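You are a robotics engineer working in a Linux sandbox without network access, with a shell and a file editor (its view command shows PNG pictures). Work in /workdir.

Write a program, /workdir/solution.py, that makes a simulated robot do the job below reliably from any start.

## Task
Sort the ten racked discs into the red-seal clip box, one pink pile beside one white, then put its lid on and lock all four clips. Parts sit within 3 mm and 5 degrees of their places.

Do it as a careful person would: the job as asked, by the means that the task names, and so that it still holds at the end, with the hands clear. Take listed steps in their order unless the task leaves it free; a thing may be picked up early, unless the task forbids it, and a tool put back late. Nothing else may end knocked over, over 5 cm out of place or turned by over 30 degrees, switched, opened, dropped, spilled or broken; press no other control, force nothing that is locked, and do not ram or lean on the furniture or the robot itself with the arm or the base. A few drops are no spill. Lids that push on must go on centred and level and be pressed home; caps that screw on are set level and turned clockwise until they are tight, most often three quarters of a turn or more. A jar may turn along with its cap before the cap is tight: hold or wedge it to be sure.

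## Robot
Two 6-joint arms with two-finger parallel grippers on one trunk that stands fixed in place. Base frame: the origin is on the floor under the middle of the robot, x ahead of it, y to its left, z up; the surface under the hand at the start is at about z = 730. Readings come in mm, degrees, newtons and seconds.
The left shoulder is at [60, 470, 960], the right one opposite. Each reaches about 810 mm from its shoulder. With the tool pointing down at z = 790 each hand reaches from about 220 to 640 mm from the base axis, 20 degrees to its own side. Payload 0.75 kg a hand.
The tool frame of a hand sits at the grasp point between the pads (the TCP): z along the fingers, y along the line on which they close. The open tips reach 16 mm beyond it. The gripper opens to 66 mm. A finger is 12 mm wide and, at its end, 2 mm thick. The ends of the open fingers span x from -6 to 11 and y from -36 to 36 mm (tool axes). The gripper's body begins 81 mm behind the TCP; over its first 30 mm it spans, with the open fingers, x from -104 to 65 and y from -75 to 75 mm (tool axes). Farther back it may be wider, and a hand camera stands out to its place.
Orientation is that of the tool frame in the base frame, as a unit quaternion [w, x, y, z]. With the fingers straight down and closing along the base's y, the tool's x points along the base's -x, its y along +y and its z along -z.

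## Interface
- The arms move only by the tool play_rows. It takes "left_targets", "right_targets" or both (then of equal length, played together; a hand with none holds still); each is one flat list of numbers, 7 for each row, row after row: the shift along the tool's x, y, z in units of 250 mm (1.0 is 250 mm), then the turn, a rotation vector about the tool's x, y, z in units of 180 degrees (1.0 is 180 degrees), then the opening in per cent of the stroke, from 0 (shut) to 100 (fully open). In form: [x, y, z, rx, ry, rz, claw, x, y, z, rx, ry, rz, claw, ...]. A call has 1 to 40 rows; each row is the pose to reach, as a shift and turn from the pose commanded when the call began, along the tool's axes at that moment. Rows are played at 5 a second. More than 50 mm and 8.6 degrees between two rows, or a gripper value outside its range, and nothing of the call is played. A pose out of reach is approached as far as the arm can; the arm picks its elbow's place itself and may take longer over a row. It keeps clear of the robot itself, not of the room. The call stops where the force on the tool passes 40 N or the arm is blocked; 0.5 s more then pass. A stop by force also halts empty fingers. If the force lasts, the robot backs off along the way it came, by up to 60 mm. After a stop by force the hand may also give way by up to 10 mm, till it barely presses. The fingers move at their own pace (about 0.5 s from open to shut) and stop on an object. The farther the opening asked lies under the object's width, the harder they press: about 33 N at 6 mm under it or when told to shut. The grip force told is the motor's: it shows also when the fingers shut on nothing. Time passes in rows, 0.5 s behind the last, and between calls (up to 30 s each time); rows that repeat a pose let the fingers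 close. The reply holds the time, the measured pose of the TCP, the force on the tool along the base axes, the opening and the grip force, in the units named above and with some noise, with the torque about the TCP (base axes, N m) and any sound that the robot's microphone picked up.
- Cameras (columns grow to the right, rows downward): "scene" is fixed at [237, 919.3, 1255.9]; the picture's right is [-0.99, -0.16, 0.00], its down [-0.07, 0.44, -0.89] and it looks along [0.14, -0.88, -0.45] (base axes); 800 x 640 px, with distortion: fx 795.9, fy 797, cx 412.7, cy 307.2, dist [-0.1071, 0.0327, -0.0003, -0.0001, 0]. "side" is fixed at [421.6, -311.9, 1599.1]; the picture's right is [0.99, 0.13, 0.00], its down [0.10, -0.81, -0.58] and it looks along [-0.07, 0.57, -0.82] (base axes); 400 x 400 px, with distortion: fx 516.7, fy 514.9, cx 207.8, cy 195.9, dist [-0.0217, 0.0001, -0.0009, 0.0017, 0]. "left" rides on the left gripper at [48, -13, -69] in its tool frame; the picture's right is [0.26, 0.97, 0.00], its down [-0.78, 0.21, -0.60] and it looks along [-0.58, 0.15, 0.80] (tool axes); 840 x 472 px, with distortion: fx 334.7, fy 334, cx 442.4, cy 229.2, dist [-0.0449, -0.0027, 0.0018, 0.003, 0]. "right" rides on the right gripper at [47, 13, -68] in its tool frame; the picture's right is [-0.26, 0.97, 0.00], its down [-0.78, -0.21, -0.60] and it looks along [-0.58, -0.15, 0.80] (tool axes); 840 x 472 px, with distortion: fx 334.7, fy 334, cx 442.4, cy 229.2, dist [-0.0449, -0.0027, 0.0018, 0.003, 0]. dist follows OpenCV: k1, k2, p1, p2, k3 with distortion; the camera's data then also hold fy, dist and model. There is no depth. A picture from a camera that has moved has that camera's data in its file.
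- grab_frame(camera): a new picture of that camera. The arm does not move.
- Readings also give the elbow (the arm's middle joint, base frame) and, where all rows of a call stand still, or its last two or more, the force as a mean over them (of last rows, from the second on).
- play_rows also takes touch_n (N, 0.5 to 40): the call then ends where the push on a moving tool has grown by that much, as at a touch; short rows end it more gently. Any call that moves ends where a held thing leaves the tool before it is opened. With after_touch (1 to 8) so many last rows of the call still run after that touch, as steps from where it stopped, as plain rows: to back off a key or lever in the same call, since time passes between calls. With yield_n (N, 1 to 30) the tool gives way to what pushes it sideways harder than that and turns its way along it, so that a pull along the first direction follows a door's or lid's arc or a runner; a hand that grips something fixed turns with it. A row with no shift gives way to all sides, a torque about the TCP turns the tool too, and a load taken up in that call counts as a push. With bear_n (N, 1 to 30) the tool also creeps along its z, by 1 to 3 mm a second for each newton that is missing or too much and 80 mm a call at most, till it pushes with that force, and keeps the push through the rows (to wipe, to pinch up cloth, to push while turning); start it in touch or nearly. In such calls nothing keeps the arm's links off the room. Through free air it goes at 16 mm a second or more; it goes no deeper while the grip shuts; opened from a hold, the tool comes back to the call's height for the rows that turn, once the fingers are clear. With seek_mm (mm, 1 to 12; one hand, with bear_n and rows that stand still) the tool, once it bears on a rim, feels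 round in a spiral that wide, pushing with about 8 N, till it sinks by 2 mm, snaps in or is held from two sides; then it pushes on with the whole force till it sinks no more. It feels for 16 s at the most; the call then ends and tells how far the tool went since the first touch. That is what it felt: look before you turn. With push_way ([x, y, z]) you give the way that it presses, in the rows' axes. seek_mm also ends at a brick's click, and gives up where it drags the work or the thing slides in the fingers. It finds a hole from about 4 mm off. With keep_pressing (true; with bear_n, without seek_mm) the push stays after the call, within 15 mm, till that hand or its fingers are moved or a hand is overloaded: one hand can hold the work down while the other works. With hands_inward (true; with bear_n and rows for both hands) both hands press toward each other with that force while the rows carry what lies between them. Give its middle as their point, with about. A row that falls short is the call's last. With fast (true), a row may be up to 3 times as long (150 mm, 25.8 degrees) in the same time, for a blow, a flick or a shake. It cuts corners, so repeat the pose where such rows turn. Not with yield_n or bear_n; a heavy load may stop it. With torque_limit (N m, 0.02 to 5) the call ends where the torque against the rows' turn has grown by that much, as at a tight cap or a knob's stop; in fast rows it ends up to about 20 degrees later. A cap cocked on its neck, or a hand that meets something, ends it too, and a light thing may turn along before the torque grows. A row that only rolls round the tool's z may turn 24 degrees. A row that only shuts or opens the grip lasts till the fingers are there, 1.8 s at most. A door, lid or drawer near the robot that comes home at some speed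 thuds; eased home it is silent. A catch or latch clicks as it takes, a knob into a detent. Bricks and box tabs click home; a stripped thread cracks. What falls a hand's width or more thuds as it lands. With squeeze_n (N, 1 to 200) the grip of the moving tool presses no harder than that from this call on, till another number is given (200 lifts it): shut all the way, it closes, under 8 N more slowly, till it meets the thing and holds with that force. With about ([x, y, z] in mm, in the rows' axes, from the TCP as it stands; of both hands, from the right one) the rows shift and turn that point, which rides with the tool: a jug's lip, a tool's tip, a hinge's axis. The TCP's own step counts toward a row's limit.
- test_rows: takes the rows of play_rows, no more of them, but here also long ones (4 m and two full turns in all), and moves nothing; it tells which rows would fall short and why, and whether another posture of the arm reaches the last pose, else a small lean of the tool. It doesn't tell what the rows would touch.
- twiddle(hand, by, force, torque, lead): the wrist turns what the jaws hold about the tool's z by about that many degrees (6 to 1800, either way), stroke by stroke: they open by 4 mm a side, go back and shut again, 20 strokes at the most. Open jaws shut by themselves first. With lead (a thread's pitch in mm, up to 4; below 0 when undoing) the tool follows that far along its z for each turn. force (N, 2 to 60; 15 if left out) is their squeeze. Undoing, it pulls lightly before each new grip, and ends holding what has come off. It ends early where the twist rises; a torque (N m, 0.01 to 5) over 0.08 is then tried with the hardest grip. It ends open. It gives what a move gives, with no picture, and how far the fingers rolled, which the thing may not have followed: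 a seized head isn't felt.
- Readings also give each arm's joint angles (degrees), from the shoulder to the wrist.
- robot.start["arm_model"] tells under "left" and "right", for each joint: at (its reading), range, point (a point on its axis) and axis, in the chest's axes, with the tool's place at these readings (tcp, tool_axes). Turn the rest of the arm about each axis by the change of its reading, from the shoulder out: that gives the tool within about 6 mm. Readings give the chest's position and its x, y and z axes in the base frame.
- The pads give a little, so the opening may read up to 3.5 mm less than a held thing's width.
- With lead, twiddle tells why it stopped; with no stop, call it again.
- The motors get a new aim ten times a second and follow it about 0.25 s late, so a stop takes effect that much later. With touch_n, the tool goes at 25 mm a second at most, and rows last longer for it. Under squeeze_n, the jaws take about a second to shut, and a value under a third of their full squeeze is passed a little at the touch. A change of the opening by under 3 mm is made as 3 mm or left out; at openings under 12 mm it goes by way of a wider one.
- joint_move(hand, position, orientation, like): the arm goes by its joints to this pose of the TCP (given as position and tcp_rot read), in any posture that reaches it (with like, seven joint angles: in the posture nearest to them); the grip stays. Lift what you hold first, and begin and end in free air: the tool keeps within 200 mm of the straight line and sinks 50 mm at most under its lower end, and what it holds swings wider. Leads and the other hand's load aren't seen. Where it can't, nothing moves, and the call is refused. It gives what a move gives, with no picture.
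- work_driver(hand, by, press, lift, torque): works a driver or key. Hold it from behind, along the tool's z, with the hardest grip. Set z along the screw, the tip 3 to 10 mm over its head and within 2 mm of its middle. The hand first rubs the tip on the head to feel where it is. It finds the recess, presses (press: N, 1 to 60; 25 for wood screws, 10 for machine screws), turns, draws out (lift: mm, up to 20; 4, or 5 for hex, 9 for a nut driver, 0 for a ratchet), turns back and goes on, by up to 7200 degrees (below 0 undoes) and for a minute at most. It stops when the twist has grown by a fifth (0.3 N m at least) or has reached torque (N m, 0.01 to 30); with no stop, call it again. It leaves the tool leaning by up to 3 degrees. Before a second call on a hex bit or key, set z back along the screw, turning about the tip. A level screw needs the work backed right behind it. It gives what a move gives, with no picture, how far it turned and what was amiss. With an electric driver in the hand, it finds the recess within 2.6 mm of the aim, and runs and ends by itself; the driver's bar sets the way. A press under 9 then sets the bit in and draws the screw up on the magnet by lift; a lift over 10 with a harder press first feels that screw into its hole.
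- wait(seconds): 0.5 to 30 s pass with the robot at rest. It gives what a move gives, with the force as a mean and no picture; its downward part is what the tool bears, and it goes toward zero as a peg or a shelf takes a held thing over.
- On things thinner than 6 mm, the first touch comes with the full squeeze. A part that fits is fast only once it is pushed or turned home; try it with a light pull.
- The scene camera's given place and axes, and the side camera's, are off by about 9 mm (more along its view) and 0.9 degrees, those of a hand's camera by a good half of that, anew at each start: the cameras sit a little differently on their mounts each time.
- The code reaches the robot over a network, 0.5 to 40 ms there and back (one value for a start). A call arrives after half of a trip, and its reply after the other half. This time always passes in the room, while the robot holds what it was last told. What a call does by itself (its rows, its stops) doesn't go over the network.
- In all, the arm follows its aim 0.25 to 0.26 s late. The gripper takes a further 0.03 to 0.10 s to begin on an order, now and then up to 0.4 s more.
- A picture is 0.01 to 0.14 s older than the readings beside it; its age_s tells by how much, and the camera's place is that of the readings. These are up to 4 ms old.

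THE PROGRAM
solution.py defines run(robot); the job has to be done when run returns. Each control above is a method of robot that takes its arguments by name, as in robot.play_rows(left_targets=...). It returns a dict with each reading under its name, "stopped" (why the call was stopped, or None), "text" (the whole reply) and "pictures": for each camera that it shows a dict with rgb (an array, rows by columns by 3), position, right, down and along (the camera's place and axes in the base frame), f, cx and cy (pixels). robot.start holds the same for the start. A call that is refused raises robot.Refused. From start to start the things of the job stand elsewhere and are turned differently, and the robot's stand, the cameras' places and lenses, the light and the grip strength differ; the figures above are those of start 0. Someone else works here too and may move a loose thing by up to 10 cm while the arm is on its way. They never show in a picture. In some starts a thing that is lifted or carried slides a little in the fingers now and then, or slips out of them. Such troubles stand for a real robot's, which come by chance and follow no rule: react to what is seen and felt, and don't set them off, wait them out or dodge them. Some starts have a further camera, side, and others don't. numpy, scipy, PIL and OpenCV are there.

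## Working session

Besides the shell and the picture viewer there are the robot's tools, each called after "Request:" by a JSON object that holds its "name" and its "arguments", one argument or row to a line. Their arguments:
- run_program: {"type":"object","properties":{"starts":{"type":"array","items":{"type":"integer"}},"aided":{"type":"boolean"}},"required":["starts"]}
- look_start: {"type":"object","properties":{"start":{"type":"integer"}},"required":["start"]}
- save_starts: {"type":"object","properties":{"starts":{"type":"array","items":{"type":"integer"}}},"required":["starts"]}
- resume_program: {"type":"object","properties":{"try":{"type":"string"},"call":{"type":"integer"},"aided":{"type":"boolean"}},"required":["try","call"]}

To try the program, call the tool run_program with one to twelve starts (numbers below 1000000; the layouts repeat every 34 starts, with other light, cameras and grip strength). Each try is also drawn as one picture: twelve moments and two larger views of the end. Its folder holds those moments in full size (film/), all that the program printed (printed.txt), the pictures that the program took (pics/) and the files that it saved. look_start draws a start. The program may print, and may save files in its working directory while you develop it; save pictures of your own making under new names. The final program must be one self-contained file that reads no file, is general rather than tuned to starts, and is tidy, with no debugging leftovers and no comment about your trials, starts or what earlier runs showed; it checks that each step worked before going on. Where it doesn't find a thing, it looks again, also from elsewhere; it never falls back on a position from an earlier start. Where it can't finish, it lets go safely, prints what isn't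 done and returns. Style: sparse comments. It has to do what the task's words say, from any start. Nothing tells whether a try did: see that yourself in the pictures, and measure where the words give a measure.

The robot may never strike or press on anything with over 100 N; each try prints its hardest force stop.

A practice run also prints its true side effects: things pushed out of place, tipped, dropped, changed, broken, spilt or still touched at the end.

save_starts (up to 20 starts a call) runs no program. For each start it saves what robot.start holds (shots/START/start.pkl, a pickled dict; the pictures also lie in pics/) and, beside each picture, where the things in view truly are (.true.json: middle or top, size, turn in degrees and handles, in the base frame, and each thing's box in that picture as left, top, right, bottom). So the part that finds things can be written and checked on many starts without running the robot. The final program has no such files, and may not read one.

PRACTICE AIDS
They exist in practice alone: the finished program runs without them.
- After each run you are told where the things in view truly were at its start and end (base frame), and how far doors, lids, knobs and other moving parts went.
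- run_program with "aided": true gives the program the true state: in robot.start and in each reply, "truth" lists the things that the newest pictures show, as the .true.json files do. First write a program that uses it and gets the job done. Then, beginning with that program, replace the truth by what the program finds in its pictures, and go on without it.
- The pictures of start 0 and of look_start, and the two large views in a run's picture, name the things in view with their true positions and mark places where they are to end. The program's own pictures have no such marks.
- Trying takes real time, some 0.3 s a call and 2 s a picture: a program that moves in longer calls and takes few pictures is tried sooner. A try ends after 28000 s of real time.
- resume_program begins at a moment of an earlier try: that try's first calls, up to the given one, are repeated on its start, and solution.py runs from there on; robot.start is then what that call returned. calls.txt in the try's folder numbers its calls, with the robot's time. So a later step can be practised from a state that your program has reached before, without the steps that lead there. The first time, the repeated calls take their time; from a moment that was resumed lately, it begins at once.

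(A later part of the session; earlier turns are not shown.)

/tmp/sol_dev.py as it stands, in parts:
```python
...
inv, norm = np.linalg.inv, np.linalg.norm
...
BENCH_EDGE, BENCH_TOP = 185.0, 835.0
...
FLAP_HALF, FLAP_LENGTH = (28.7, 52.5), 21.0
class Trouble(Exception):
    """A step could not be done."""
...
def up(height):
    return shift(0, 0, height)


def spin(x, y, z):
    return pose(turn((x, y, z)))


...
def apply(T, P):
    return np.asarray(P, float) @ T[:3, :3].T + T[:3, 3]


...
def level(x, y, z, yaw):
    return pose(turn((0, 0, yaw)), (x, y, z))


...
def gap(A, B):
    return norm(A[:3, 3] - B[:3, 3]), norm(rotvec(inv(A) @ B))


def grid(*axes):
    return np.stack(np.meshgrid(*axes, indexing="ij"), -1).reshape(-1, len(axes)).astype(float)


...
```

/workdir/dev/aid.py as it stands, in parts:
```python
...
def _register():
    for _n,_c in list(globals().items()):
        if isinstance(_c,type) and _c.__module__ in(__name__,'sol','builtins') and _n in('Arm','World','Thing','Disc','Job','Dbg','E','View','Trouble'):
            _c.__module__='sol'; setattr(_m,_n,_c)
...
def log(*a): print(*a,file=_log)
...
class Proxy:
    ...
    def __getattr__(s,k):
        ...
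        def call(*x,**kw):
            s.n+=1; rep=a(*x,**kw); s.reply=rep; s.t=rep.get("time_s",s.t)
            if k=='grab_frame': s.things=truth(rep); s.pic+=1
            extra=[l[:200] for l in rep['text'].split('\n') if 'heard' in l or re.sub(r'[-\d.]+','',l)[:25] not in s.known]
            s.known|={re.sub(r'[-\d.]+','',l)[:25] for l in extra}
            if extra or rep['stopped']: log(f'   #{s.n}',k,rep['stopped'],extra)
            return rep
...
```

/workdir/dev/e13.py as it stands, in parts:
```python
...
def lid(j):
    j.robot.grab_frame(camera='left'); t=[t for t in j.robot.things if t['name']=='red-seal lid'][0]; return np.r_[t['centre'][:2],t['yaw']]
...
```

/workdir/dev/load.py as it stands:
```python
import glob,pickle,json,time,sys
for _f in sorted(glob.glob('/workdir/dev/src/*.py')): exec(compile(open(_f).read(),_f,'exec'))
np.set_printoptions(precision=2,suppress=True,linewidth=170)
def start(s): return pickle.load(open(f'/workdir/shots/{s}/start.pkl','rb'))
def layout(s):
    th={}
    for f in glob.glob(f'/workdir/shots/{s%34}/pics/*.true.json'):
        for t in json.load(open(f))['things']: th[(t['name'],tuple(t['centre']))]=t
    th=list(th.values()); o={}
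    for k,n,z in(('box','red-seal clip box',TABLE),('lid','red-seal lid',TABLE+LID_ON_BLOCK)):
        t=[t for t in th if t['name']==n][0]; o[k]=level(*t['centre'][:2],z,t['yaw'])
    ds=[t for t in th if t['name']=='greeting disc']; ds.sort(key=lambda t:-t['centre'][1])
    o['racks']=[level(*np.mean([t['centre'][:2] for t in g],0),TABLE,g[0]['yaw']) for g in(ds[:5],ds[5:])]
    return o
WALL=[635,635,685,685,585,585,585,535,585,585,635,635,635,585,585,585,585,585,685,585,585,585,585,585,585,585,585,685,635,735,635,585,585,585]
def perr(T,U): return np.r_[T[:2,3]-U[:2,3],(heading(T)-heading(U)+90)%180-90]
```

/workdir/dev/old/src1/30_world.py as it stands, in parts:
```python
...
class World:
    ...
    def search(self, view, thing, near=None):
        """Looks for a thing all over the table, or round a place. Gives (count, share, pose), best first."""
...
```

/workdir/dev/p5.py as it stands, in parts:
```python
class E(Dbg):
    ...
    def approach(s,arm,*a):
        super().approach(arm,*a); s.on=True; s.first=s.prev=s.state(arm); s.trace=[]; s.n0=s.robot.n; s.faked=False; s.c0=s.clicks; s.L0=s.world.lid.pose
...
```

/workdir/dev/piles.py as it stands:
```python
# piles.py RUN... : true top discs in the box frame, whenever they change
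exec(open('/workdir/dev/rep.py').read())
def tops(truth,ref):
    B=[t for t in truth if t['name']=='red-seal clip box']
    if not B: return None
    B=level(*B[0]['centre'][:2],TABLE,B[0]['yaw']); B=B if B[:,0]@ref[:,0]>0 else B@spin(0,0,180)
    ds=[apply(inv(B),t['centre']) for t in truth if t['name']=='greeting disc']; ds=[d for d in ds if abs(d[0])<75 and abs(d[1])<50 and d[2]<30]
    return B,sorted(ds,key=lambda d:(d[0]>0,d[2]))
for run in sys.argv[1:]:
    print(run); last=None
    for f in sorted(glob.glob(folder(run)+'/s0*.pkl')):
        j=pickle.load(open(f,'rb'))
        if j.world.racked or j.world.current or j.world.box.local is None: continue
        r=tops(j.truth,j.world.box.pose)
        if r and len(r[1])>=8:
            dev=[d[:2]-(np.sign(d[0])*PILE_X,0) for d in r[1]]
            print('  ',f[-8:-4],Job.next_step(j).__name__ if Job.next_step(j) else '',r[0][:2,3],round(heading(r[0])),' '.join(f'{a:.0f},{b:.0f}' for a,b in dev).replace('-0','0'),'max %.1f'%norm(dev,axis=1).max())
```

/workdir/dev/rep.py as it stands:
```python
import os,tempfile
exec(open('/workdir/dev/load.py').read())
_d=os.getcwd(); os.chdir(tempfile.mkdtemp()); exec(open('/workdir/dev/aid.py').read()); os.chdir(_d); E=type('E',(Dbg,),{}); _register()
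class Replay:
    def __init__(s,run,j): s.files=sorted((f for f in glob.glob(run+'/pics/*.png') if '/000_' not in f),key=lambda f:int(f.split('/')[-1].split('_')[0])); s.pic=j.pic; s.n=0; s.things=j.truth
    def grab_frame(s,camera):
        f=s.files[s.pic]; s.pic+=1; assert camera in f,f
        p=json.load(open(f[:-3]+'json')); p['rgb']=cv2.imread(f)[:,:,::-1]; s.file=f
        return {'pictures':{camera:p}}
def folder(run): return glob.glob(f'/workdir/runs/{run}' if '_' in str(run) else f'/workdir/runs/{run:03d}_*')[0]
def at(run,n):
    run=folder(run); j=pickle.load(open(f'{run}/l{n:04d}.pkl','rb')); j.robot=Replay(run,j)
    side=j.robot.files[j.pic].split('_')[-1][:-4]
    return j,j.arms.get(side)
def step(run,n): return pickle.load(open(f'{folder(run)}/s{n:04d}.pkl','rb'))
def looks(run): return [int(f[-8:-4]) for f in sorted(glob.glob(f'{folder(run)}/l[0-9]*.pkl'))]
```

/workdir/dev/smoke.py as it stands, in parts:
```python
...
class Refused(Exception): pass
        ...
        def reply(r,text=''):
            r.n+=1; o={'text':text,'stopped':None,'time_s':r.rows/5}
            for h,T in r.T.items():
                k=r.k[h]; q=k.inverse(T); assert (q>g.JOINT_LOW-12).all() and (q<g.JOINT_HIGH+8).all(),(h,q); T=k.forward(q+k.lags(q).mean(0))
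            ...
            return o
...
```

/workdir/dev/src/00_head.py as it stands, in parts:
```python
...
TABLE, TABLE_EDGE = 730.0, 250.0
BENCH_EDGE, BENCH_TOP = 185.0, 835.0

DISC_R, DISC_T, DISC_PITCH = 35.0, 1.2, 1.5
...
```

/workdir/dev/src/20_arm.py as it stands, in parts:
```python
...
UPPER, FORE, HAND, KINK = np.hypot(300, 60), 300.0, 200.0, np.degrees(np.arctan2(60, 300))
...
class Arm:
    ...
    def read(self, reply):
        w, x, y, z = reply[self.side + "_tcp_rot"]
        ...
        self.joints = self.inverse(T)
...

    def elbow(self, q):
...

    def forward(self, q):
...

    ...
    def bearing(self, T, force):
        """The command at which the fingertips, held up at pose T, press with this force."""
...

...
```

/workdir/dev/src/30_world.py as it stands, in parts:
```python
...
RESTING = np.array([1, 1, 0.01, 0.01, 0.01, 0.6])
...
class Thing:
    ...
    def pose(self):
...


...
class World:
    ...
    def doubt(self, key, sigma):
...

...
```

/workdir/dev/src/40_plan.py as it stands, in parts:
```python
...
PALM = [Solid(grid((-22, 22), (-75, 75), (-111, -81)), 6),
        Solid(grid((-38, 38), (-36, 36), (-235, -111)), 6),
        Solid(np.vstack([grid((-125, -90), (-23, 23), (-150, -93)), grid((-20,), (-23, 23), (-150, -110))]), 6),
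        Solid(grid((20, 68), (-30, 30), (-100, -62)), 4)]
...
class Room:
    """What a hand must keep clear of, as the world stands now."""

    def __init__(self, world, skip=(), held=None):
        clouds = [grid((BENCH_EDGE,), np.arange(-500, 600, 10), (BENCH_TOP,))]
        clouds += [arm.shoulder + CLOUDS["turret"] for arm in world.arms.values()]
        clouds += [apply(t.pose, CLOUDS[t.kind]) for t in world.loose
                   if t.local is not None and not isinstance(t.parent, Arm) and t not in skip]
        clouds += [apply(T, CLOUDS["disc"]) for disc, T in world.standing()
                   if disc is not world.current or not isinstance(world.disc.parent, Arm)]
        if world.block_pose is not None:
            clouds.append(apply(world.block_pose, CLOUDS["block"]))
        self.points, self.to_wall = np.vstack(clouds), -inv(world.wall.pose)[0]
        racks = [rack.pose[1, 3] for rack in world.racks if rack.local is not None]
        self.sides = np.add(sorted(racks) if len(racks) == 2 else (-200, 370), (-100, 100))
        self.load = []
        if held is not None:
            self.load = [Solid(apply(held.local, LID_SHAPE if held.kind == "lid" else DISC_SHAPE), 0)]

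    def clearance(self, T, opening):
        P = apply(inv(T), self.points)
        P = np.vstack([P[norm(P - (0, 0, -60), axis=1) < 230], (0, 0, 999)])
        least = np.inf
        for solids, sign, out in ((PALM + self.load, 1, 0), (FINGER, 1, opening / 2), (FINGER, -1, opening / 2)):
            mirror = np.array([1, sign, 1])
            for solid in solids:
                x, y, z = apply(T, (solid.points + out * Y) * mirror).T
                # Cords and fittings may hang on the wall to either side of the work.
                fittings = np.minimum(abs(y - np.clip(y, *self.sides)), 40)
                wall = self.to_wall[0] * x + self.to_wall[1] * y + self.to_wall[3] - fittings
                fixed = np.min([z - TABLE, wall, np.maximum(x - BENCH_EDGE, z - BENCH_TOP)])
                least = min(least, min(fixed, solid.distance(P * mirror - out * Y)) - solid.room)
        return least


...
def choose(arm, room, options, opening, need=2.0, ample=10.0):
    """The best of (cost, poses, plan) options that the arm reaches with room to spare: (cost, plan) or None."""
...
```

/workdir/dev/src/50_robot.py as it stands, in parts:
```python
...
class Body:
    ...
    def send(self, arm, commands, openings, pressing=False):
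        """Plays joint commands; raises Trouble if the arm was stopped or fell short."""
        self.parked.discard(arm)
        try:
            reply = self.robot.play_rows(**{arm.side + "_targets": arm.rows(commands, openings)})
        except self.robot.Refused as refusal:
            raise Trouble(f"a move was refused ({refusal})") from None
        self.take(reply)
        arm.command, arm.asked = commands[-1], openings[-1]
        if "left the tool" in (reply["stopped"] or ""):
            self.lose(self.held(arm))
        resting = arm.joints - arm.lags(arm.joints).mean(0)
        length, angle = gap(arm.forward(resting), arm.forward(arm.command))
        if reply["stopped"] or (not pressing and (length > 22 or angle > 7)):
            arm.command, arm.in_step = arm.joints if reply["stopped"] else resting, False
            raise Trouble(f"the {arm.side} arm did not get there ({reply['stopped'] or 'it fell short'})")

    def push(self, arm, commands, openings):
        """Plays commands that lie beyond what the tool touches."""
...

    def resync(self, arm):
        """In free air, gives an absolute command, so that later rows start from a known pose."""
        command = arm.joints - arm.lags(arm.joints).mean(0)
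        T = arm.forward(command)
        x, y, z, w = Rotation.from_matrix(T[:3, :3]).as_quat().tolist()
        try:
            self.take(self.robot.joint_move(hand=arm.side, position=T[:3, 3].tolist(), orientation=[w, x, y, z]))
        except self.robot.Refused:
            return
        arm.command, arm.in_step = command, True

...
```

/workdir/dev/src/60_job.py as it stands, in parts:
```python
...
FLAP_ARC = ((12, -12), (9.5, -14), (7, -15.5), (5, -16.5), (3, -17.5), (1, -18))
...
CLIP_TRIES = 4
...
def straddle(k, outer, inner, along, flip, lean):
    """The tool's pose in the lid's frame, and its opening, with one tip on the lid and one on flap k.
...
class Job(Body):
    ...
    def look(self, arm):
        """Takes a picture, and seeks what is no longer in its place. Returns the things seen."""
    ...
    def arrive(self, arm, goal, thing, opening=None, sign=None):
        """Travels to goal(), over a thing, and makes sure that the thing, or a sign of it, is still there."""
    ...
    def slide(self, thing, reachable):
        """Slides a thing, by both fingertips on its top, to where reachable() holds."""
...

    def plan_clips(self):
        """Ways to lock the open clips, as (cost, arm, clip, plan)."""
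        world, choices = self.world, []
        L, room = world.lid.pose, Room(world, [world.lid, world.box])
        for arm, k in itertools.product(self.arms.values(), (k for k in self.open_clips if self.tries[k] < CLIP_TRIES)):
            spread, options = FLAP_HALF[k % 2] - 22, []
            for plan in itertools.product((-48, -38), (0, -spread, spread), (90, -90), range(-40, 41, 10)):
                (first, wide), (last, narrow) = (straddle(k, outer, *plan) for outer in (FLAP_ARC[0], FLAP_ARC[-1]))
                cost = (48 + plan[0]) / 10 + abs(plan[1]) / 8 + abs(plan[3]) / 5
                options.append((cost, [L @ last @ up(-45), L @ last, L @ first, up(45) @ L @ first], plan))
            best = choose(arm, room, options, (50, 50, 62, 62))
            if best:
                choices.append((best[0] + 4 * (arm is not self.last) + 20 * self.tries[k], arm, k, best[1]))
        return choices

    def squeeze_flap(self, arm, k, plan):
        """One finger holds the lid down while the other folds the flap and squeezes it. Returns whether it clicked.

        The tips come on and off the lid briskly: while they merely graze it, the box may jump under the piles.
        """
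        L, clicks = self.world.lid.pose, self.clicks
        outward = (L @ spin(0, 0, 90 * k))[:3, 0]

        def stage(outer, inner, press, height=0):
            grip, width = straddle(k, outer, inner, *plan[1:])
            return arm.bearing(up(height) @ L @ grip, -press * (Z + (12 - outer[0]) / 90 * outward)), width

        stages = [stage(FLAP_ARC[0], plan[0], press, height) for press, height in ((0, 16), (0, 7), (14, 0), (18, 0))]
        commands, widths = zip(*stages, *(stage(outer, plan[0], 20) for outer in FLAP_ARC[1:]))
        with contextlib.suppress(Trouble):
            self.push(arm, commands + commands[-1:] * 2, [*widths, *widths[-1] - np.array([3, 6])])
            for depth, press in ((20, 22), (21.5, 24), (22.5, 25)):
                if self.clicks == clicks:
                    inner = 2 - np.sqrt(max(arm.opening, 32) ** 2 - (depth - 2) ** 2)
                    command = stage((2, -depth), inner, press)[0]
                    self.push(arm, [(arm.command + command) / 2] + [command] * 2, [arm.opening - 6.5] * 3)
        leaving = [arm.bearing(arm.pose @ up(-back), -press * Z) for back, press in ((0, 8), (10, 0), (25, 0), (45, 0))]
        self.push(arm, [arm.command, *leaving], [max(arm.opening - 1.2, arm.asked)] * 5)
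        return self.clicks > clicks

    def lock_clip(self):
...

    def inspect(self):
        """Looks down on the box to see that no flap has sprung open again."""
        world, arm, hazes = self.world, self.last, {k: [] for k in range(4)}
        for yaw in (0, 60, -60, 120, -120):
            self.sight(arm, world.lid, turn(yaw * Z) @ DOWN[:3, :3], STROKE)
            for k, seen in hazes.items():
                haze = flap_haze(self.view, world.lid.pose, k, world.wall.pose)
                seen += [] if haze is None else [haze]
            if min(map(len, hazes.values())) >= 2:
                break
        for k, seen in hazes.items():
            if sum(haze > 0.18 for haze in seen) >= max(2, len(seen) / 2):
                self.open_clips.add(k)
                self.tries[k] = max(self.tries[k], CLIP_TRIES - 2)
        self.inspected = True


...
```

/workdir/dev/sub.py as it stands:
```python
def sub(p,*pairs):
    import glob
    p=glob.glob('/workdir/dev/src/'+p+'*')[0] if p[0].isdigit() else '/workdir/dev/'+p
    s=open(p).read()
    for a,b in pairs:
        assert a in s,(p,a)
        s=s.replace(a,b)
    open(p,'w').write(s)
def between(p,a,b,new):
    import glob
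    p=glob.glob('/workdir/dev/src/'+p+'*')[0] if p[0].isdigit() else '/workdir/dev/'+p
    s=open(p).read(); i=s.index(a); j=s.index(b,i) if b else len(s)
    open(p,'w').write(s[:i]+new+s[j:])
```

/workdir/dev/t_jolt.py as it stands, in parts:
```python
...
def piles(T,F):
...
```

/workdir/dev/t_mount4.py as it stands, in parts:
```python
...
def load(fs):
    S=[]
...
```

```bash
cd /workdir; grep -l "out of reach" runs/0[4-8]*/log.txt | while read f; do echo $f $(grep -m1 "out of reach" $f | cut -c1-260); done; cat > /tmp/j.py <<'E'
import os
exec(open('/workdir/dev/load.py').read())
cwd=os.getcwd(); os.chdir('/tmp'); exec(open('/workdir/dev/aid.py').read()); os.chdir(cwd); _register()
j=pickle.load(open('/workdir/runs/063_start113/s0505.pkl','rb'))
arm=j.arms['right']; q=np.array([70.2,37.9+KINK,86.9-KINK,-20,40.4,-31.4]); T=arm.forward(q); print(T)
for s in PALM:
    P=apply(T,s.points); print(P[:,0].min(),P[:,2].min(),np.min(np.maximum(P[:,0]-BENCH_EDGE,P[:,2]-BENCH_TOP)),np.min(np.hypot(np.maximum(P[:,0]-BENCH_EDGE,0),np.maximum(P[:,2]-BENCH_TOP,0))))
print('wrist',apply(T,-200*Z),'elbow',arm.elbow(q))
E
python3 /tmp/j.py
```

```text
runs/042_start21/log.txt #482 play_rows None ["left hand out of reach, approached as far as the arm can: row 2 (row 2: the arm would meet the robot's body; short by 4.0 mm and 2.0 degrees)"]
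runs/050_start49/log.txt #200 play_rows None ["left hand out of reach, approached as far as the arm can: row 1 (row 1: the arm would meet the robot's body; short by 4.0 mm and 0.0 degrees)"]
runs/063_start134/log.txt #674 play_rows None ["left hand out of reach, approached as far as the arm can: row 1 (row 1: the arm would meet the robot's body; short by 4.0 mm and 1.0 degrees)", 'heard: click']
runs/076_start113/log.txt #571 play_rows None ["right hand out of reach, approached as far as the arm can: row 1 (row 1: the arm can't take that pose from this posture; short by 0.0 mm and 4.0 degrees)"]
runs/078_start111/log.txt #627 play_rows None ["left hand out of reach, approached as far as the arm can: row 2 (row 2: the arm would meet the robot's body; short by 6.0 mm and 3.0 degrees)", 'heard: click']
runs/084_start111/log.txt #591 play_rows None ["left hand out of reach, approached as far as the arm can: row 2 (row 2: the arm would meet the robot's body; short by 6.0 mm and 4.0 degrees)"]
runs/085_start113/log.txt #533 play_rows None ["right hand out of reach, approached as far as the arm can: row 1 (row 1: the arm can't take that pose from this posture; short by 0.0 mm and 4.0 degrees)"]
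runs/086_start113/log.txt J time_s: 622.7 | left_position: [249.1, 471.4, 1082.1] | left_tcp_rot: [-0.004, -0.052, 0.999, 0.0] | left_wrist_force: [0.1, -0.1, 0.2] | left_mean force: [-0.18, 0.18, 0.08] | left_torque: [-0.03, 0.03, 0.0] | left_gripper_width: 66.0 | left_grasp_force: 0.
[[  0.4  -0.8   0.3 282.4]
 [ -0.9  -0.4   0.2  17.1]
 [ -0.   -0.4  -0.9 801.7]
 [  0.    0.    0.    1. ]]
175.62709612314512 850.0649512858004 16.803881506424773 16.803881506424773
164.30881880582095 891.2477026669228 56.247702666922805 61.59722874703255
163.46571436023694 884.072398848132 49.072398848132025 50.25704545132641
235.33704808930173 846.3793787242876 50.33704808930173 63.24691491330736
wrist [221.9 -20.2 988.7] elbow [ 138.5 -252.  1159.9]
```

```bash
cd /workdir; ls runs/086_start113/film | tail -3; python3 dev/tile.py 0.8 1 0.7 runs/086_start113/film/$(ls runs/086_start113/film | tail -1)
```

```text
09_623s.png
10_623s.png
11_623s.png
```

View /workdir/dev/m.png

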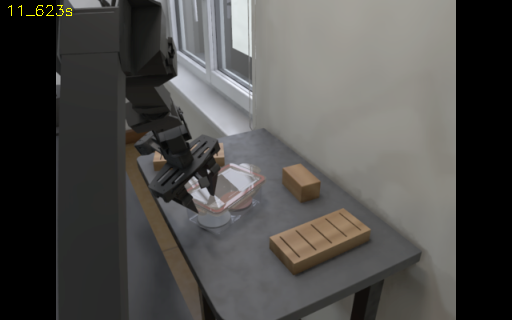

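```bash
cd /workdir; python3 - <<'E'
exec(open('dev/sub.py').read())
sub('40',("def __init__(self, world, skip=(), held=None):\n        clouds = [grid((BENCH_EDGE,), np.arange(-500, 600, 10), (BENCH_TOP,))]",
"def __init__(self, world, skip=(), held=None, pressing=False):\n        # The robot keeps its commands clear of its base, and a command that presses lies well below the hand.\n        self.bench_top = BENCH_TOP + PRESSED * pressing\n        clouds = [grid((BENCH_EDGE,), np.arange(-500, 600, 10), (self.bench_top,))]"),
("np.maximum(x - BENCH_EDGE, z - BENCH_TOP)","np.maximum(x - BENCH_EDGE, z - self.bench_top)"))
sub('00',("BENCH_EDGE, BENCH_TOP = 185.0, 835.0\n","BENCH_EDGE, BENCH_TOP, PRESSED = 185.0, 835.0, 25.0\n"))
sub('60',("L, room = world.lid.pose, Room(world, [world.lid, world.box])","L, room = world.lid.pose, Room(world, [world.lid, world.box], pressing=True)"))
sub('50',('''        if reply["stopped"] or (not pressing and (length > 22 or angle > 7)):''','''        if reply["stopped"] or "out of reach" in reply["text"] or (not pressing and (length > 22 or angle > 7)):'''))
sub('aid.py',("if 'heard' in l or re.sub","if 'heard' in l or 'out of reach' in l or re.sub"))
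E
cat > dev/t_bench.py <<'E'
import os,re,sys
exec(open('/workdir/dev/load.py').read())
cwd=os.getcwd(); os.chdir('/tmp'); exec(open('/workdir/dev/aid.py').read()); os.chdir(cwd); _register()
for d in sorted(glob.glob('/workdir/runs/06[0-4]*')):
    steps=re.findall(r'== #(\d+) lock_clip',open(d+'/log.txt').read())
    if not steps: continue
    a=pickle.load(open(f'{d}/s{int(steps[0]):04d}.pkl','rb')); out=[]
    for PRESSED in (0,25,35):
        ch=a.plan_clips(); b=[min([c for c in ch if c[2]==k],key=lambda c:c[0],default=None) for k in range(4)]
        out.append(' '.join('--' if c is None else f'{c[0]:.0f}{c[1].side[0]}{c[3][3]}' for c in b))
    if len(set(out))>1 or '--' in out[0]: print(d[-12:],a.world.lid.pose[:2,3].round(),' | '.join(out),flush=True)
E
time python3 dev/t_bench.py
```

```text
060_start107 [332. 114.] 2l0 4l0 2l0 2l0 | 2l0 4l0 2l0 2l0 | 2l0 5l0 2l0 2l0
060_start108 [306. 192.] 18l30 2l0 2l0 3l0 | 22l40 2l0 2l0 3l0 | 21l40 2l0 2l0 3l0
060_start109 [286. 134.] 6l0 18l0 3r0 6l0 | 6l0 20l40 6r-10 6l0 | 6l0 20l40 6r-10 6l0
060_start110 [319.   7.] 8l0 2r0 1r0 6l0 | 12l20 2r0 1r0 6l0 | 12l20 3r0 1r0 6l0
060_start111 [327. 103.] 8l0 2l0 8l20 2l0 | 9l30 2l0 8l20 2l0 | 9l30 2l0 8l20 2l0
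060_start114 [367.  84.] 1l0 4l-10 4l-10 2l0 | 2l0 4l-10 4l-10 2l0 | 6l10 4l-10 4l-10 2l0
060_start115 [316. 174.] 4l10 1l0 2l0 6l10 | 9l30 1l0 2l0 6l10 | 8l30 1l0 2l0 6l10
/060_start96 [353. -16.] 8l-20 3l0 5l0 6r0 | 8l-20 3l0 -- 6r0 | 8l-20 3l0 -- 6r0
062_start108 [308. 191.] 22l30 6l0 6l0 6l0 | 24l40 6l0 6l0 6l0 | 24l40 6l0 6l0 6l0
062_start111 [327. 104.] 8l10 1l0 8l20 2l0 | 9l30 1l0 8l20 2l0 | 9l30 1l0 8l20 2l0
062_start116 [325.  27.] 6l0 6l0 3r0 2r0 | 6l0 8l0 3r0 2r0 | 6l0 8l10 5r0 2r0
062_start118 [324. -34.] 8r-30 4r-10 10r0 2r0 | 8r-30 4r-10 -- 2r0 | 8r-30 4r-10 -- 2r0
062_start123 [317.  45.] 9l0 3l0 8r-10 2l0 | 12l40 3l0 8r-10 2l0 | 12l40 3l0 8r-10 2l0
062_start124 [328. 151.] 6l0 6l0 6l0 10l10 | 6r-10 6l0 6l0 10l0 | 6r-10 6l0 6l0 10l0
062_start126 [302.  51.] 6r0 1l0 4l0 3l0 | 6r0 1l0 7l-10 10l10 | 6r0 1l0 7l-10 12l10
063_start109 [289. 137.] 2l0 12l0 4l0 2l0 | 2l0 17l40 5l-10 2l0 | 2l0 16l40 5l-10 2l0
063_start113 [348.  25.] 7l0 7l0 3r0 2r0 | 7l0 7l0 9r10 2r0 | 7l0 7l0 10r-10 2r0
063_start134 [289.  59.] 2l0 18l-10 5l10 2l0 | 2l0 -- 7l0 2l0 | 2l0 -- 7r0 2l0
063_start147 [340.  14.] 6l0 5r-10 2r0 2r0 | 6l0 5r-10 2r0 2r0 | 6l0 5r-10 4r0 2r0
/063_start87 [312.  49.] -- 3r0 7r-20 6l0 | -- 3r0 7r-20 6l0 | -- 3r0 7r-20 6l0
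064_start113 [355.  29.] 8l0 7l0 3r0 2r0 | 8l0 7l0 5r-10 2r0 | 8l0 7l0 7r10 2r0
064_start134 [297.  69.] 2l0 10l0 4l-10 2l0 | 2l0 -- 5l0 2l0 | 2l0 -- 5l0 2l0
064_start150 [326.  31.] 6l0 6r-10 3r0 2r0 | 6l0 7l0 3r0 2r0 | 6l0 7l0 4r0 2r0
064_start151 [338. 257.] 6l0 2l0 2l0 2l0 | -- 2l0 2l0 2l0 | -- 2l0 2l0 2l0
real	0m24.941s
user	0m23.777s
sys	0m0.103s
```

```bash
cd /workdir; python3 - <<'E'
exec(open('dev/sub.py').read())
between('60','    def plan_clips','    def inspect','''    def plan_clips(self):
        """Ways to lock the open clips, as (cost, arm, clip, plan). Only a first try may come close to the robot's base."""
        world, choices = self.world, []
        L, (roomy, tight) = world.lid.pose, (Room(world, [world.lid, world.box], pressing=p) for p in (True, False))
        for arm, k in itertools.product(self.arms.values(), (k for k in self.open_clips if self.tries[k] < CLIP_TRIES)):
            spread, options = FLAP_HALF[k % 2] - 22, []
            for plan in itertools.product((-48, -38), (0, -spread, spread), (90, -90), range(-40, 41, 10)):
                first, last = (straddle(k, outer, *plan)[0] for outer in (FLAP_ARC[0], FLAP_ARC[-1]))
                cost = (48 + plan[0]) / 10 + abs(plan[1]) / 8 + abs(plan[3]) / 5
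                options.append((cost, [L @ last @ up(-45), L @ last, L @ first, up(45) @ L @ first], plan))
            for cost, room in ((20 * self.tries[k], roomy), (20, tight))[:1 if self.tries[k] else 2]:
                if best := choose(arm, room, options, (50, 50, 62, 62)):
                    choices.append((best[0] + cost + 4 * (arm is not self.last), arm, k, best[1]))
                    break
        return choices

    def squeeze_flap(self, arm, k, plan):
        """One finger holds the lid down while the other folds the flap and squeezes it. Returns whether it clicked.

        The tips come on and off the lid briskly: while they merely graze it, the box may jump under the piles.
        """
        L, clicks = self.world.lid.pose, self.clicks
        outward = (L @ spin(0, 0, 90 * k))[:3, 0]

        def stage(outer, inner, press, height=0):
            grip, width = straddle(k, outer, inner, *plan[1:])
            return arm.bearing(up(height) @ L @ grip, -press * (Z + (12 - outer[0]) / 90 * outward)), width

        stages = [stage(FLAP_ARC[0], plan[0], press, height) for press, height in ((0, 16), (0, 7), (14, 0), (18, 0))]
        commands, widths = zip(*stages, *(stage(outer, plan[0], 20) for outer in FLAP_ARC[1:]))
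        with contextlib.suppress(Trouble):
            self.push(arm, commands + commands[-1:] * 2, [*widths, *widths[-1] - np.array([3, 6])])
            for depth, press in ((20, 22), (21.5, 24), (22.5, 25)):
                if self.clicks == clicks:
                    inner = 2 - np.sqrt(max(arm.opening, 32) ** 2 - (depth - 2) ** 2)
                    command = stage((2, -depth), inner, press)[0]
                    self.push(arm, [(arm.command + command) / 2] + [command] * 2, [arm.opening - 6.5] * 3)
        with contextlib.suppress(Trouble):
            self.push(arm, [arm.command], [max(arm.opening - 1.2, arm.asked)])
        return self.clicks > clicks

    def lock_clip(self):
        world, choices = self.world, self.plan_clips()
        if not choices:
            return self.slide(world.lid, self.plan_clips)
        _, arm, k, plan = min(choices, key=lambda choice: choice[0])
        self.last = arm
        grip, width = straddle(k, FLAP_ARC[0], *plan)

        def goal(height=45):
            return up(height) @ world.lid.pose @ grip

        self.arrive(arm, goal, world.lid, width)
        self.approach(arm, goal, (24,), [world.lid])
        self.tries[k] += 1
        self.inspected = False
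        world.doubt(world.lid, 4 * RESTING)
        if self.squeeze_flap(arm, k, plan):
            self.open_clips.remove(k)
        self.lift_off(arm, [arm.pose @ up(-back) for back in (10, 25, 45)])
        self.look(arm)
        if k in self.open_clips:
            raise Trouble("a clip did not click")

''')
sub('50',('''    def resync(self, arm):''','''    def lift_off(self, arm, poses):
        """Ends a press briskly, and goes on through these poses."""
        commands = [arm.bearing(T, 0 * Z) for T in (arm.pose, *poses)]
        self.push(arm, [0.4 * arm.command + 0.6 * commands[0], *commands[1:]], [arm.asked] * len(commands))

    def resync(self, arm):'''))
E
cat > dev/t_jolt2.py <<'E'
exec(open('/workdir/dev/t_jolt.py').read().split('for d in sorted')[0])
def st(T):
    B=[t for t in T if t['name']=='red-seal clip box']
    return level(*B[0]['centre'][:2],0,B[0]['yaw']) if B else None
for d in sorted(sum((glob.glob('/workdir/runs/'+g) for g in sys.argv[1:]),[])):
    txt=open(d+'/log.txt').read(); steps=[(m[1],m[2],m.start()) for m in re.finditer(r'== #(\d+) (\w+)',txt)]; out=[]; prev=None
    for (n,name,i),(m,_,k) in zip(steps,steps[1:]):
        if name not in('lay_lid','pick_lid','lock_clip'): continue
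        a,b=(pickle.load(open(f'{d}/s{int(i):04d}.pkl','rb')) for i in (n,m))
        A,B=st(a.truth),st(b.truth)
        if A is not None and len(piles(a.truth,A))==10: prev=A,piles(a.truth,A)
        o={'lay_lid':'L%d'%(txt[i:k].count('misfit')),'pick_lid':'p','lock_clip':'c'}[name]+'!'*('TROUBLE' in txt[i:k])
        if prev and B is not None and len(piles(b.truth,B))==10:
            if (inv(prev[0])@B)[0,0]<0: B=B@spin(0,0,180)
            sl=norm((prev[1]-piles(b.truth,B))[:,:2],axis=1).max(); g=gap(prev[0],B)
            if sl>2.3 or g[1]>3: o+='[%.0fmm %.0fd s%.1f]'%(*g,sl)
        out.append(o)
    print(d[-12:],' '.join(out),flush=True)
E
python3 dev/t_jolt2.py '06[0-4]*' 2>&1 | tail -40
```

```text
060_start102 p L1 c c c c
060_start103 p L5 c c[23mm 4d s8.6] c c
060_start105 p L3 c c c c
060_start107 p L5[6mm 2d s2.4] c c c c[4mm 0d s2.8]
060_start108 p L1 c c c c
060_start109 p L1 c c c c
060_start110 p L3[12mm 0d s4.1] c c c c
060_start111 p L0! L0! L0! L3 c c c c
060_start113 
060_start114 p L5! p L5 c[6mm 5d s8.1] c c c
060_start115 p L5! p L1 c c c c
/060_start96 p L1 c c c c
061_start108 
062_start108 p L5! p! p L1 c c c c
062_start111 p L1 c c[11mm 8d s8.3] c c[7mm 4d s5.6]
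062_start113 
062_start116 p L5![4mm 1d s2.8] p L3 c c c c
062_start118 p L1 c c c c
062_start119 p L3 c c c c
062_start120 p L1 c c c c[4mm 0d s4.1]
062_start122 p L1 c c c c
062_start123 p L1 c c c c
062_start124 p L3 c c c c
062_start126 p L3 c c c c
062_start127 p L1[3mm 1d s2.6] c c c c
063_start109 p L1[4mm 2d s3.5] c c c c[8mm 4d s3.1]
063_start113 p L3 c[8mm 4d s8.9] c c c
063_start128 p L5! p[2mm 2d s3.6] L3 c c c c
063_start129 p L3[6mm 3d s1.1] c c c c
063_start132 p L5[4mm 6d s1.9] c c c c
063_start134 p L1[1mm 1d s3.4] c c c c c
063_start147 p L5[23mm 28d s9.4] c[2mm 0d s4.2] c c c
/063_start87 p L5! p L1 c c c c c
064_start104 p L3 c c c c
064_start113 p L1 c c c c
064_start131 p! p L3 c c c[4mm 1d s2.7] c
064_start134 p L3[2mm 2d s3.5] c c c c
064_start150 p L5 c[3mm 3d s2.6] c c c[4mm 2d s3.4]
064_start151 p L5 c c c c
```

```bash
cd /workdir; cat dev/t_fin.py; cat dev/t_bad.py; python3 dev/t_fin.py | tail -40
```

```text
exec(open('/workdir/dev/rep.py').read())
exec(open('/workdir/dev/piles.py').read().split('for run in')[0].split('\n',2)[2])
# end state of each whole run: deviation from place, and from own pile's mean
rows=[]
for d in sorted(glob.glob('/workdir/runs/06[0-4]_*')):
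    fs=sorted(glob.glob(d+'/s0*.pkl')); res=[]
    for f in fs:
        try: j=pickle.load(open(f,'rb'))
        except Exception as e: continue
        if j.world.racked or j.world.current or j.world.box.local is None: continue
        r=tops(j.truth,j.world.box.pose)
        if r and len(r[1])>=8:
            P=np.array([p[:2] for p in r[1]]); s=np.sign(P[:,0]); dev=P-np.c_[s*35.8,0*s]
            rel=np.vstack([P[s==k]-P[s==k].mean(0) for k in (1,-1)])
            res.append((norm(dev,axis=1).max(),norm(rel,axis=1).max()))
    if res: rows.append((*res[0],*np.median(res[-2:],0))); print(d.split('/')[-1],np.round(rows[-1],1),end=' | ')
R=np.array(rows); print('\n',len(R),'>3:',(R>3).mean(0).round(2),'>4',(R>4).mean(0).round(2),'>6',(R>6).mean(0).round(2))
import re,sys,glob,numpy as np
for d in sys.argv[1:]:
    L=open(f'/workdir/runs/{d}/log.txt').read().split('\n'); worst=0; blk=[]
    for l in L:
        if l.startswith('=='): blk=[]
        blk.append(l)
        if 'true piles' in l:
            P=np.array([[float(x) for x in m.split()] for m in re.findall(r'\[([^\]]+)\]',l)])
            if not len(P): continue
            dev=np.hypot(abs(P[:,0])-35.8,P[:,1]).max()
            if dev>3 and dev>worst+0.9:
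                print(d,blk[0][:22],[b[7:].split(',',1)[-1] for b in blk if 'plan' in b])
                for b in blk:
                    if 'inbox' in b and ' l ' in b or 'inbox' in b and ' r ' in b: last=b
                print('   ',last.split()[0],last.split()[1],last[last.index('held'):])
                for b in blk:
                    if 'LEAN' in b: print('   ',b.split()[0],re.findall(r'!?disc:\S+',b),b[b.index('LEAN'):])
                print('   ',' '.join(f'{p[0]:.0f},{p[1]:.1f}' for p in P))
            worst=max(worst,dev)
060_start102 [1.3 1.2 1.8 1.4] | 060_start103 [ 2.9  2.8  8.6 11.1] | 060_start105 [2.  0.7 1.6 1. ] | 060_start107 [ 9.8  5.7 10.4  7.2] | 060_start108 [4.9 3.2 4.9 2.8] | 060_start109 [3.3 2.8 3.3 3. ] | 060_start110 [1.3 0.8 4.1 1. ] | 060_start111 [2.2 1.5 2.2 1.7] | 060_start114 [2.1 1.2 8.7 1.8] | 060_start115 [1.5 1.3 2.1 1.6] | 060_start96 [4.3 3.3 4.1 3.1] | 062_start108 [1.5 1.5 1.9 1.7] | 062_start111 [2.6 2.6 9.  3. ] | 062_start116 [2.1 2.4 2.7 2.2] | 062_start118 [2.4 2.  2.1 1.8] | 062_start119 [1.4 1.3 1.1 0.9] | 062_start120 [2.1 0.9 2.7 1. ] | 062_start122 [1.8 1.3 2.  1.2] | 062_start123 [2.6 1.6 1.9 1.6] | 062_start124 [1.3 0.8 1.1 0.9] | 062_start126 [1.5 1.1 1.9 1.2] | 062_start127 [2.  1.6 2.7 1.4] | 063_start109 [3.4 2.  3.3 1.7] | 063_start113 [3.2 2.  9.  2.1] | 063_start128 [4.1 3.3 4.7 3.6] | 063_start129 [1.7 1.9 1.9 1.6] | 063_start132 [4.2 3.6 4.7 3.6] | 063_start134 [2.  1.  2.6 1.3] | 063_start147 [2.2 1.6 9.9 1.7] | 063_start87 [3.7 3.  4.5 2.6] | 064_start104 [2.2 1.5 1.8 1.4] | 064_start113 [2.4 2.2 2.9 2.1] | 064_start131 [8.9 4.4 9.4 3.8] | 064_start134 [2.1 2.4 3.7 2.3] | 064_start150 [3.6 1.6 5.5 1.3] | 064_start151 [1.3 1.4 1.4 1. ] | 
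 36 >3: [0.3 0.2 0.5 0.2] >4 [0.2 0.1 0.4 0.1] >6 [0.1 0.  0.2 0.1]
```

```bash
cd /workdir; python3 dev/t_bad.py 060_start107 060_start108 060_start109 060_start96 063_start109 063_start113 063_start128 063_start132 063_start87 064_start131 064_start150 | cut -c1-210
```

```text
060_start107 == #337 lay_disc t=396 [' (0, 24, 0))']
    #348 l held[ 6.5  0.2 27.2  0.1] inbox[52.9  3.7 46.9] err[-2.3  3.2  3.9]
    #356 ['disc:39/47'] LEAN[36.   2.2 14.2] slope9 finger-2.1 true[31.1 -7.1  6. ]T176 [30.7 -4.9  7. ]T176 [35.  -0.5  9. ]T176 [35.7  3.7 13. ]T171
    #358 ['disc:38/47'] LEAN[36.1  1.7 14.4] slope8 finger-3.7 true[-35.8  -0.1   8. ]T4 [36.2  2.9 12. ]T173
    #360 ['disc:41/47'] LEAN[36.1  1.9 14.4] slope7 finger-3.6 true[-35.6   1.3   9. ]T7 [36.2  2.9 12. ]T174
    -36,-0.1 -36,2.1 -36,3.5 -36,2.1 36,-7.1 32,-6.5 32,-4.3 36,1.5 36,2.9
060_start107 == #386 lay_disc t=454 [' (0, 24, 0))']
    #396 l held[ 6.2  0.2 28.5  0.2] inbox[54.3  3.6 47.6] err[-1.1  1.6  3.6]
    #404 ['disc:34/47'] LEAN[35.5 -1.3 16.6] slope10 finger-2.7 true[30.9 -8.5  7. ]T176 [30.5 -6.3  8. ]T176 [35.  -0.5  9. ]T176 [36.   1.5 10. ]T176 [37.  -1.6 14. ]T171
    #406 ['disc:32/46'] LEAN[35.4 -0.8 16. ] slope9 finger-1.5 true[30.9 -8.5  6. ]T176 [29.9 -5.5  8. ]T176 [35.  -0.5  9. ]T176 [36.   1.5 10. ]T176 [36.4 -0.8 14. ]T172
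    #408 ['disc:35/46'] LEAN[35.5 -0.  15.6] slope9 finger0.4 true[36.6  0.6 14. ]T172
    -35,-0.9 -36,1.3 -35,2.7 -36,1.3 34,-8.3 31,-8.5 30,-5.5 35,-0.5 36,1.5 36,0.1
060_start108 == #379 lay_disc t=443 [' (0, 24, 180))']
    #389 l held[ 3.3 -0.1 27.9  0.1] inbox[55.  -0.5 42.8] err[-0.9 -1.6  2.8]
    #397 ['disc:40/40'] LEAN[36.2  0.9 14. ] slope10 finger1.2 true[35.8 -0.1 15. ]T9
    #399 ['disc:42/42'] LEAN[36.5 -0.1 13.8] slope10 finger-0.4 true[35.8 -0.1 15. ]T9
    -36,-1.3 -36,-1.3 -36,-1.3 -36,-1.3 34,2.0 33,0.6 31,1.9 34,1.1 35,1.6 36,-1.0
060_start109 == #292 lay_disc t=354 [' (0, 24, 0))']
    #302 l held[ 5.1  0.  34.9 -0. ] inbox[54.3 -0.1 40.6] err[-0.2  1.3 -0.4]
    #310 ['disc:32/44'] LEAN[35.1 -0.6 15.7] slope11 finger-1.9 true[36.2 -2.9 15. ]T166
    -36,-0.3 -36,-0.3 -36,-1.6 -36,-0.3 35,1.2 36,0.3 36,0.3 35,-3.3
060_start96 == #167 lay_disc t=211 [' (0, 24, 180))']
    #177 r held[ 2.8 -0.  33.7 -0.1] inbox[57.   2.7 46.8] err[ 1.2  0.4 -1.2]
    #184 ['disc:46/46'] LEAN[35.1 -0.4 15.1] slope15 finger1.2 true[33.2 -0.6 16. ]T165
    34,-1.8 35,2.2 34,1.2 33,-1.6
060_start96 == #203 lay_disc t=252 [' (0, 24, 180))']
    #213 r held[ 2.4 -0.  33.4 -0.2] inbox[57.2  1.9 43.8] err[ 0.7  1.8 -1.2]
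    #220 ['disc:46/46'] LEAN[35.9 -1.1 14.8] slope12 finger-2.8 true[35.1 -1.9 15. ]T168
    #222 ['disc:37/46'] LEAN[36.5 -1.5 14.6] slope11 finger-1.8 true[36.2 -1.  14. ]T171
    #224 ['disc:46/46'] LEAN[37.1 -0.9 14.3] slope11 finger-0.4 true[36.1 -2.  14. ]T169
    34,-2.8 33,0.4 33,0.4 33,-3.6 36,-2.0
063_start109 == #406 lay_disc t=489 [' (0, 24, 180))']
    #417 l held[ 1.4 -0.1 33.9  0.1] inbox[-54.4  -0.1  40.5] err[0.6 2.1 0.5]
    #425 ['disc:44/45'] LEAN[-36.9  -3.7  13.9] slope14 finger-0.1 true[-36.2  -3.9  15. ]T15
    #427 ['disc:44/44'] LEAN[-37.1  -2.5  13.7] slope14 finger2.3 true[-36.7  -3.   15. ]T15
    #429 ['disc:43/44'] LEAN[-37.2  -2.3  13.7] slope14 finger3.0 true[-37.1  -2.1  15. ]T15
    -35,-1.2 -35,-1.2 -34,-0.3 -35,-3.4 37,0.7 36,0.3 37,0.7 37,0.7 36,1.6 37,0.7
063_start128 == #211 lay_disc t=252 [' (0, 24, 0))']
    #220 l held[ 3.4  0.1 34.2  0. ] inbox[55.9 -0.1 40.2] err[ 0.4 -1.1  0.2]
    #228 ['disc:43/45'] LEAN[35.9  0.4 13. ] slope12 finger-0.2 true[36.7  1.5 13. ]T12
    -36,0.3 -36,1.6 36,0.6 36,-0.3 31,-0.2 36,2.0
063_start132 == #346 lay_disc t=412 [' (0, 24, 0))']
    #357 l held[-0.9 -0.2 39.1 -0.8] inbox[56.1 -1.6 41.1] err[ 0.8 -1.2 -2.9]
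    #365 ['disc:43/44'] LEAN[35.8 -4.  16. ] slope14 finger2.4 true[36.2 -3.2 17. ]T15
    -35,-0.1 -36,1.1 -36,0.1 -36,1.1 36,-0.1 36,-1.1 36,-1.1 36,1.9 36,-4.2
063_start87 == #215 lay_disc t=265 [' (0, 8, 0))']
    #221 r held[ 1.5  0.  32.2 -0. ] inbox[64.5 -0.1 41.5] err[-0.   0.1 -0.5]
    #225 ['disc:36/40'] LEAN[34.6 -0.2 13.2] slope10 finger-0.5 true[36.7 -3.6 13. ]T12
    -36,-0.4 -36,-0.4 -36,0.6 35,0.3 35,-0.7 36,-3.7
064_start131 == #432 lay_disc t=565 [' (0, 24, 0))']
    #445 l held[ 2.3  0.1 33.8  0. ] inbox[59.   2.5 37.9] err[ 3.1 -1.5 -1.1]
    #453 ['disc:35/45'] LEAN[34.4  0.9 14.7] slope6 finger-0.4 true
    #455 ['disc:38/47'] LEAN[34.6  0.8 13.8] slope5 finger-3.7 true
    #457 ['disc:41/47'] LEAN[34.8  0.5 13.4] slope5 finger-6.5 true
    -35,1.8 -36,0.7 -36,1.7 34,1.2 33,1.2 32,3.1 30,0.0 28,4.0 36,2.3
```

```bash
cd /workdir; cat > dev/t_lays.py <<'E'
import re,sys,glob,numpy as np
np.set_printoptions(precision=1,suppress=True,linewidth=170)
def vec(s): return np.array([float(x) for x in s.split()])
def lays(*gl):
    out=[]
    for d in sorted(sum((glob.glob('/workdir/runs/'+g) for g in gl),[])):
        txt=open(d+'/log.txt').read(); prev={1:np.zeros((0,3)),-1:np.zeros((0,3))}; cnt={1:0,-1:0}
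        for blk in re.split(r'\n(?=== )',txt):
            if 'lay_disc' not in blk.split('\n')[0] or 'true piles' not in blk: continue
            ls=blk.split('\n'); ib=[l for l in ls if 'inbox' in l and 'err' in l]
            if not ib: continue
            l=ib[-1]; e=vec(re.search(r'inbox\[([^\]]+)',l)[1]); err=vec(re.search(r' err\[([^\]]+)',l)[1]); held=vec(re.search(r'held\[([^\]]+)',l)[1])
            P=np.array([vec(m) for m in re.findall(r'\[([^\]]+)\]',[x for x in ls if 'true piles' in x][0])]).reshape(-1,3)
            s=int(np.sign(e[0])); cnt[s]+=1; now={k:P[np.sign(P[:,0])==k] for k in (1,-1)}
            plan=re.findall(r'plan \w+ .*\((-?\d+), (\d+), (\d+)\)',blk)[-1]
            lean=[(vec(m[1]),float(m[2]),float(m[3])) for m in re.finditer(r'LEAN\[([^\]]+)\] slope(\S+) finger(\S+)',blk)]
            if len(now[s])==cnt[s]:
                new=now[s][-1]; n=cnt[s]-1
                moved=(now[s][n-1]-prev[s][n-1])[:2]*(s,1) if n and len(prev[s])==n else np.full(2,np.nan)
                out.append(dict(run=d.split('/')[-1],at=blk.split()[1],side=l.split()[1],n=n,e=e*(s,1,1),err=err*(s,1,1),held=held,new=new[:2]*(s,1)-(35.8,0),moved=moved,plan=tuple(map(int,plan)),lean=lean,
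                  below=now[s][n-1][:2]*(s,1)-(35.8,0) if n else np.full(2,np.nan)))
            for k in now:
                if len(now[k])==cnt[k]: prev[k]=now[k]
    return out
if __name__=='__main__':
    R=lays(*sys.argv[1:]); print(len(R)); g=lambda k:np.array([r[k] for r in R])
    err,new,mv,held=g('err'),g('new'),g('moved'),g('held')
    print('err',err.mean(0),err.std(0),'new',new.mean(0),new.std(0),'>2.5',(np.linalg.norm(new,axis=1)>2.5).sum(),'moved',np.nanmean(mv,0),np.nanstd(mv,0),'>2:',(np.linalg.norm(mv,axis=1)>2).sum())
    for name,v,edges in (('errz',err[:,2],(-9,-2,-1,0,1,2,9)),('errx',err[:,0],(-9,-1.5,-.5,.5,1.5,9)),('heldz',held[:,2],(0,30,32,33,34,35,37,50)),('n',g('n'),range(7)),('tilt',g('plan')[:,1],(0,8,16,24,32,50))):
        for a,b in zip(edges,edges[1:]):
            m=(v>=a)&(v<b)
            if m.any(): print(name,a,b,m.sum(),'errz %.1f'%err[m,2].mean(),'new',new[m].mean(0),new[m].std(0),'moved',np.nanmean(mv[m],0),'>2:',(np.linalg.norm(mv[m],axis=1)>2).sum())
E
python3 dev/t_lays.py '06[0-4]*' 2>/dev/null
```

```text
(no output)
```

```bash
cd /workdir; sed -i "s/glob.glob('\/workdir\/runs\/'+g) for g in gl/glob.glob('\/workdir\/runs\/'+g) for g in gl/; s/cnt\[s\]+=1; now/cnt[s]+=1; now/" dev/t_lays.py; python3 dev/t_lays.py '06[0-4]*' 2>&1 | tail -5
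```

```text
    R=lays(*sys.argv[1:]); print(len(R)); g=lambda k:np.array([r[k] for r in R])
  File "/workdir/dev/t_lays.py", line 15, in lays
    plan=re.findall(r'plan \w+ .*\((-?\d+), (\d+), (\d+)\)',blk)[-1]
         ~~~~~~~~~~~~~~~~~~~~~~~~~~~~~~~~~~~~~~~~~~~~~~~~~~~~~~~^^^^
IndexError: list index out of range
```

```bash
cd /workdir; sed -i "s/plan=re.findall(\(.*\),blk)\[-1\]/plan=(re.findall(\1,blk) or [(0,99,0)])[-1]/" dev/t_lays.py; python3 -W ignore dev/t_lays.py '06[0-4]*' 2>&1 | tail -32
```

```text
320
err [ 0.2 -0.1 -0.5] [0.6 0.7 0.7] new [-0.1  0.3] [0.6 2. ] >2.5 9 moved [-0.1  0.1] [0.9 0.6] >2: 8
errz -9 -2 5 errz -2.6 new [-0.3 -0.1] [0.3 2.4] moved [-0.   0.1] >2: 0
errz -2 -1 58 errz -1.4 new [-0.1  0.4] [0.6 1.1] moved [-0.4  0.1] >2: 3
errz -1 0 196 errz -0.5 new [-0.1  0.4] [0.6 2.3] moved [-0.1  0.1] >2: 2
errz 0 1 56 errz 0.3 new [0.1 0.1] [0.5 1. ] moved [-0.  -0.2] >2: 2
errz 1 2 3 errz 1.2 new [-0.3 -0.3] [0.5 1.1] moved [ 0.1 -0.1] >2: 0
errz 2 9 2 errz 3.5 new [0.5 0. ] [0. 1.] moved [-1.9  1. ] >2: 1
errx -1.5 -0.5 34 errz 0.0 new [-0.1 -0.2] [0.5 1.1] moved [-0.2  0.2] >2: 2
errx -0.5 0.5 190 errz -0.5 new [-0.   0.2] [0.5 1. ] moved [-0.1 -0. ] >2: 2
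errx 0.5 1.5 90 errz -0.9 new [-0.2  0.7] [0.8 3.3] moved [-0.1  0.1] >2: 3
errx 1.5 9 6 errz -1.1 new [-0.1  1. ] [0.3 1.3] moved [-2.   0.4] >2: 1
heldz 0 30 1 errz 2.8 new [ 0.5 -1. ] [0. 0.] moved [-1.4  0.3] >2: 0
heldz 30 32 12 errz -0.1 new [-0.1 -0.2] [0.3 0.9] moved [-0.1  0.1] >2: 0
heldz 32 33 30 errz -0.7 new [-0.1  0.3] [0.4 1.2] moved [0.  0.1] >2: 0
heldz 33 34 167 errz -0.5 new [-0.1  0.4] [0.7 2.5] moved [-0.2  0.1] >2: 6
heldz 34 35 74 errz -0.6 new [-0.   0.2] [0.4 1. ] moved [-0.  0.] >2: 2
heldz 35 37 34 errz -0.8 new [-0.   0.4] [0.6 1.1] moved [-0.1  0.2] >2: 0
heldz 37 50 2 errz -2.7 new [-0.1 -2.7] [0.4 1.6] moved [-0.4 -0.2] >2: 0
n 0 1 66 errz -0.8 new [-0.1  0.3] [0.4 0.9] moved [nan nan] >2: 0
n 1 2 66 errz -0.4 new [-0.1  0.3] [0.4 0.8] moved [ 0.2 -0. ] >2: 0
n 2 3 65 errz -0.5 new [-0.1  0.5] [0.9 3.9] moved [-0.2  0.2] >2: 1
n 3 4 63 errz -0.4 new [-0.   0.1] [0.6 1.2] moved [-0.3 -0. ] >2: 5
n 4 5 30 errz -0.8 new [-0.   0.3] [0.5 1.3] moved [-0.2  0. ] >2: 1
n 5 6 30 errz -0.7 new [0.  0.3] [0.4 1. ] moved [-0.3  0.2] >2: 1
tilt 8 16 25 errz -0.2 new [-0.1 -0.4] [0.5 1.2] moved [-0.6  0.1] >2: 3
tilt 16 24 54 errz -0.4 new [-0.   0.2] [0.4 0.9] moved [-0.  0.] >2: 0
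tilt 24 32 235 errz -0.6 new [-0.1  0.3] [0.5 1.1] moved [-0.1  0.1] >2: 5
tilt 32 50 5 errz -1.0 new [-0.1 -0.4] [0.4 0.6] moved [-0.4 -0.1] >2: 0
```

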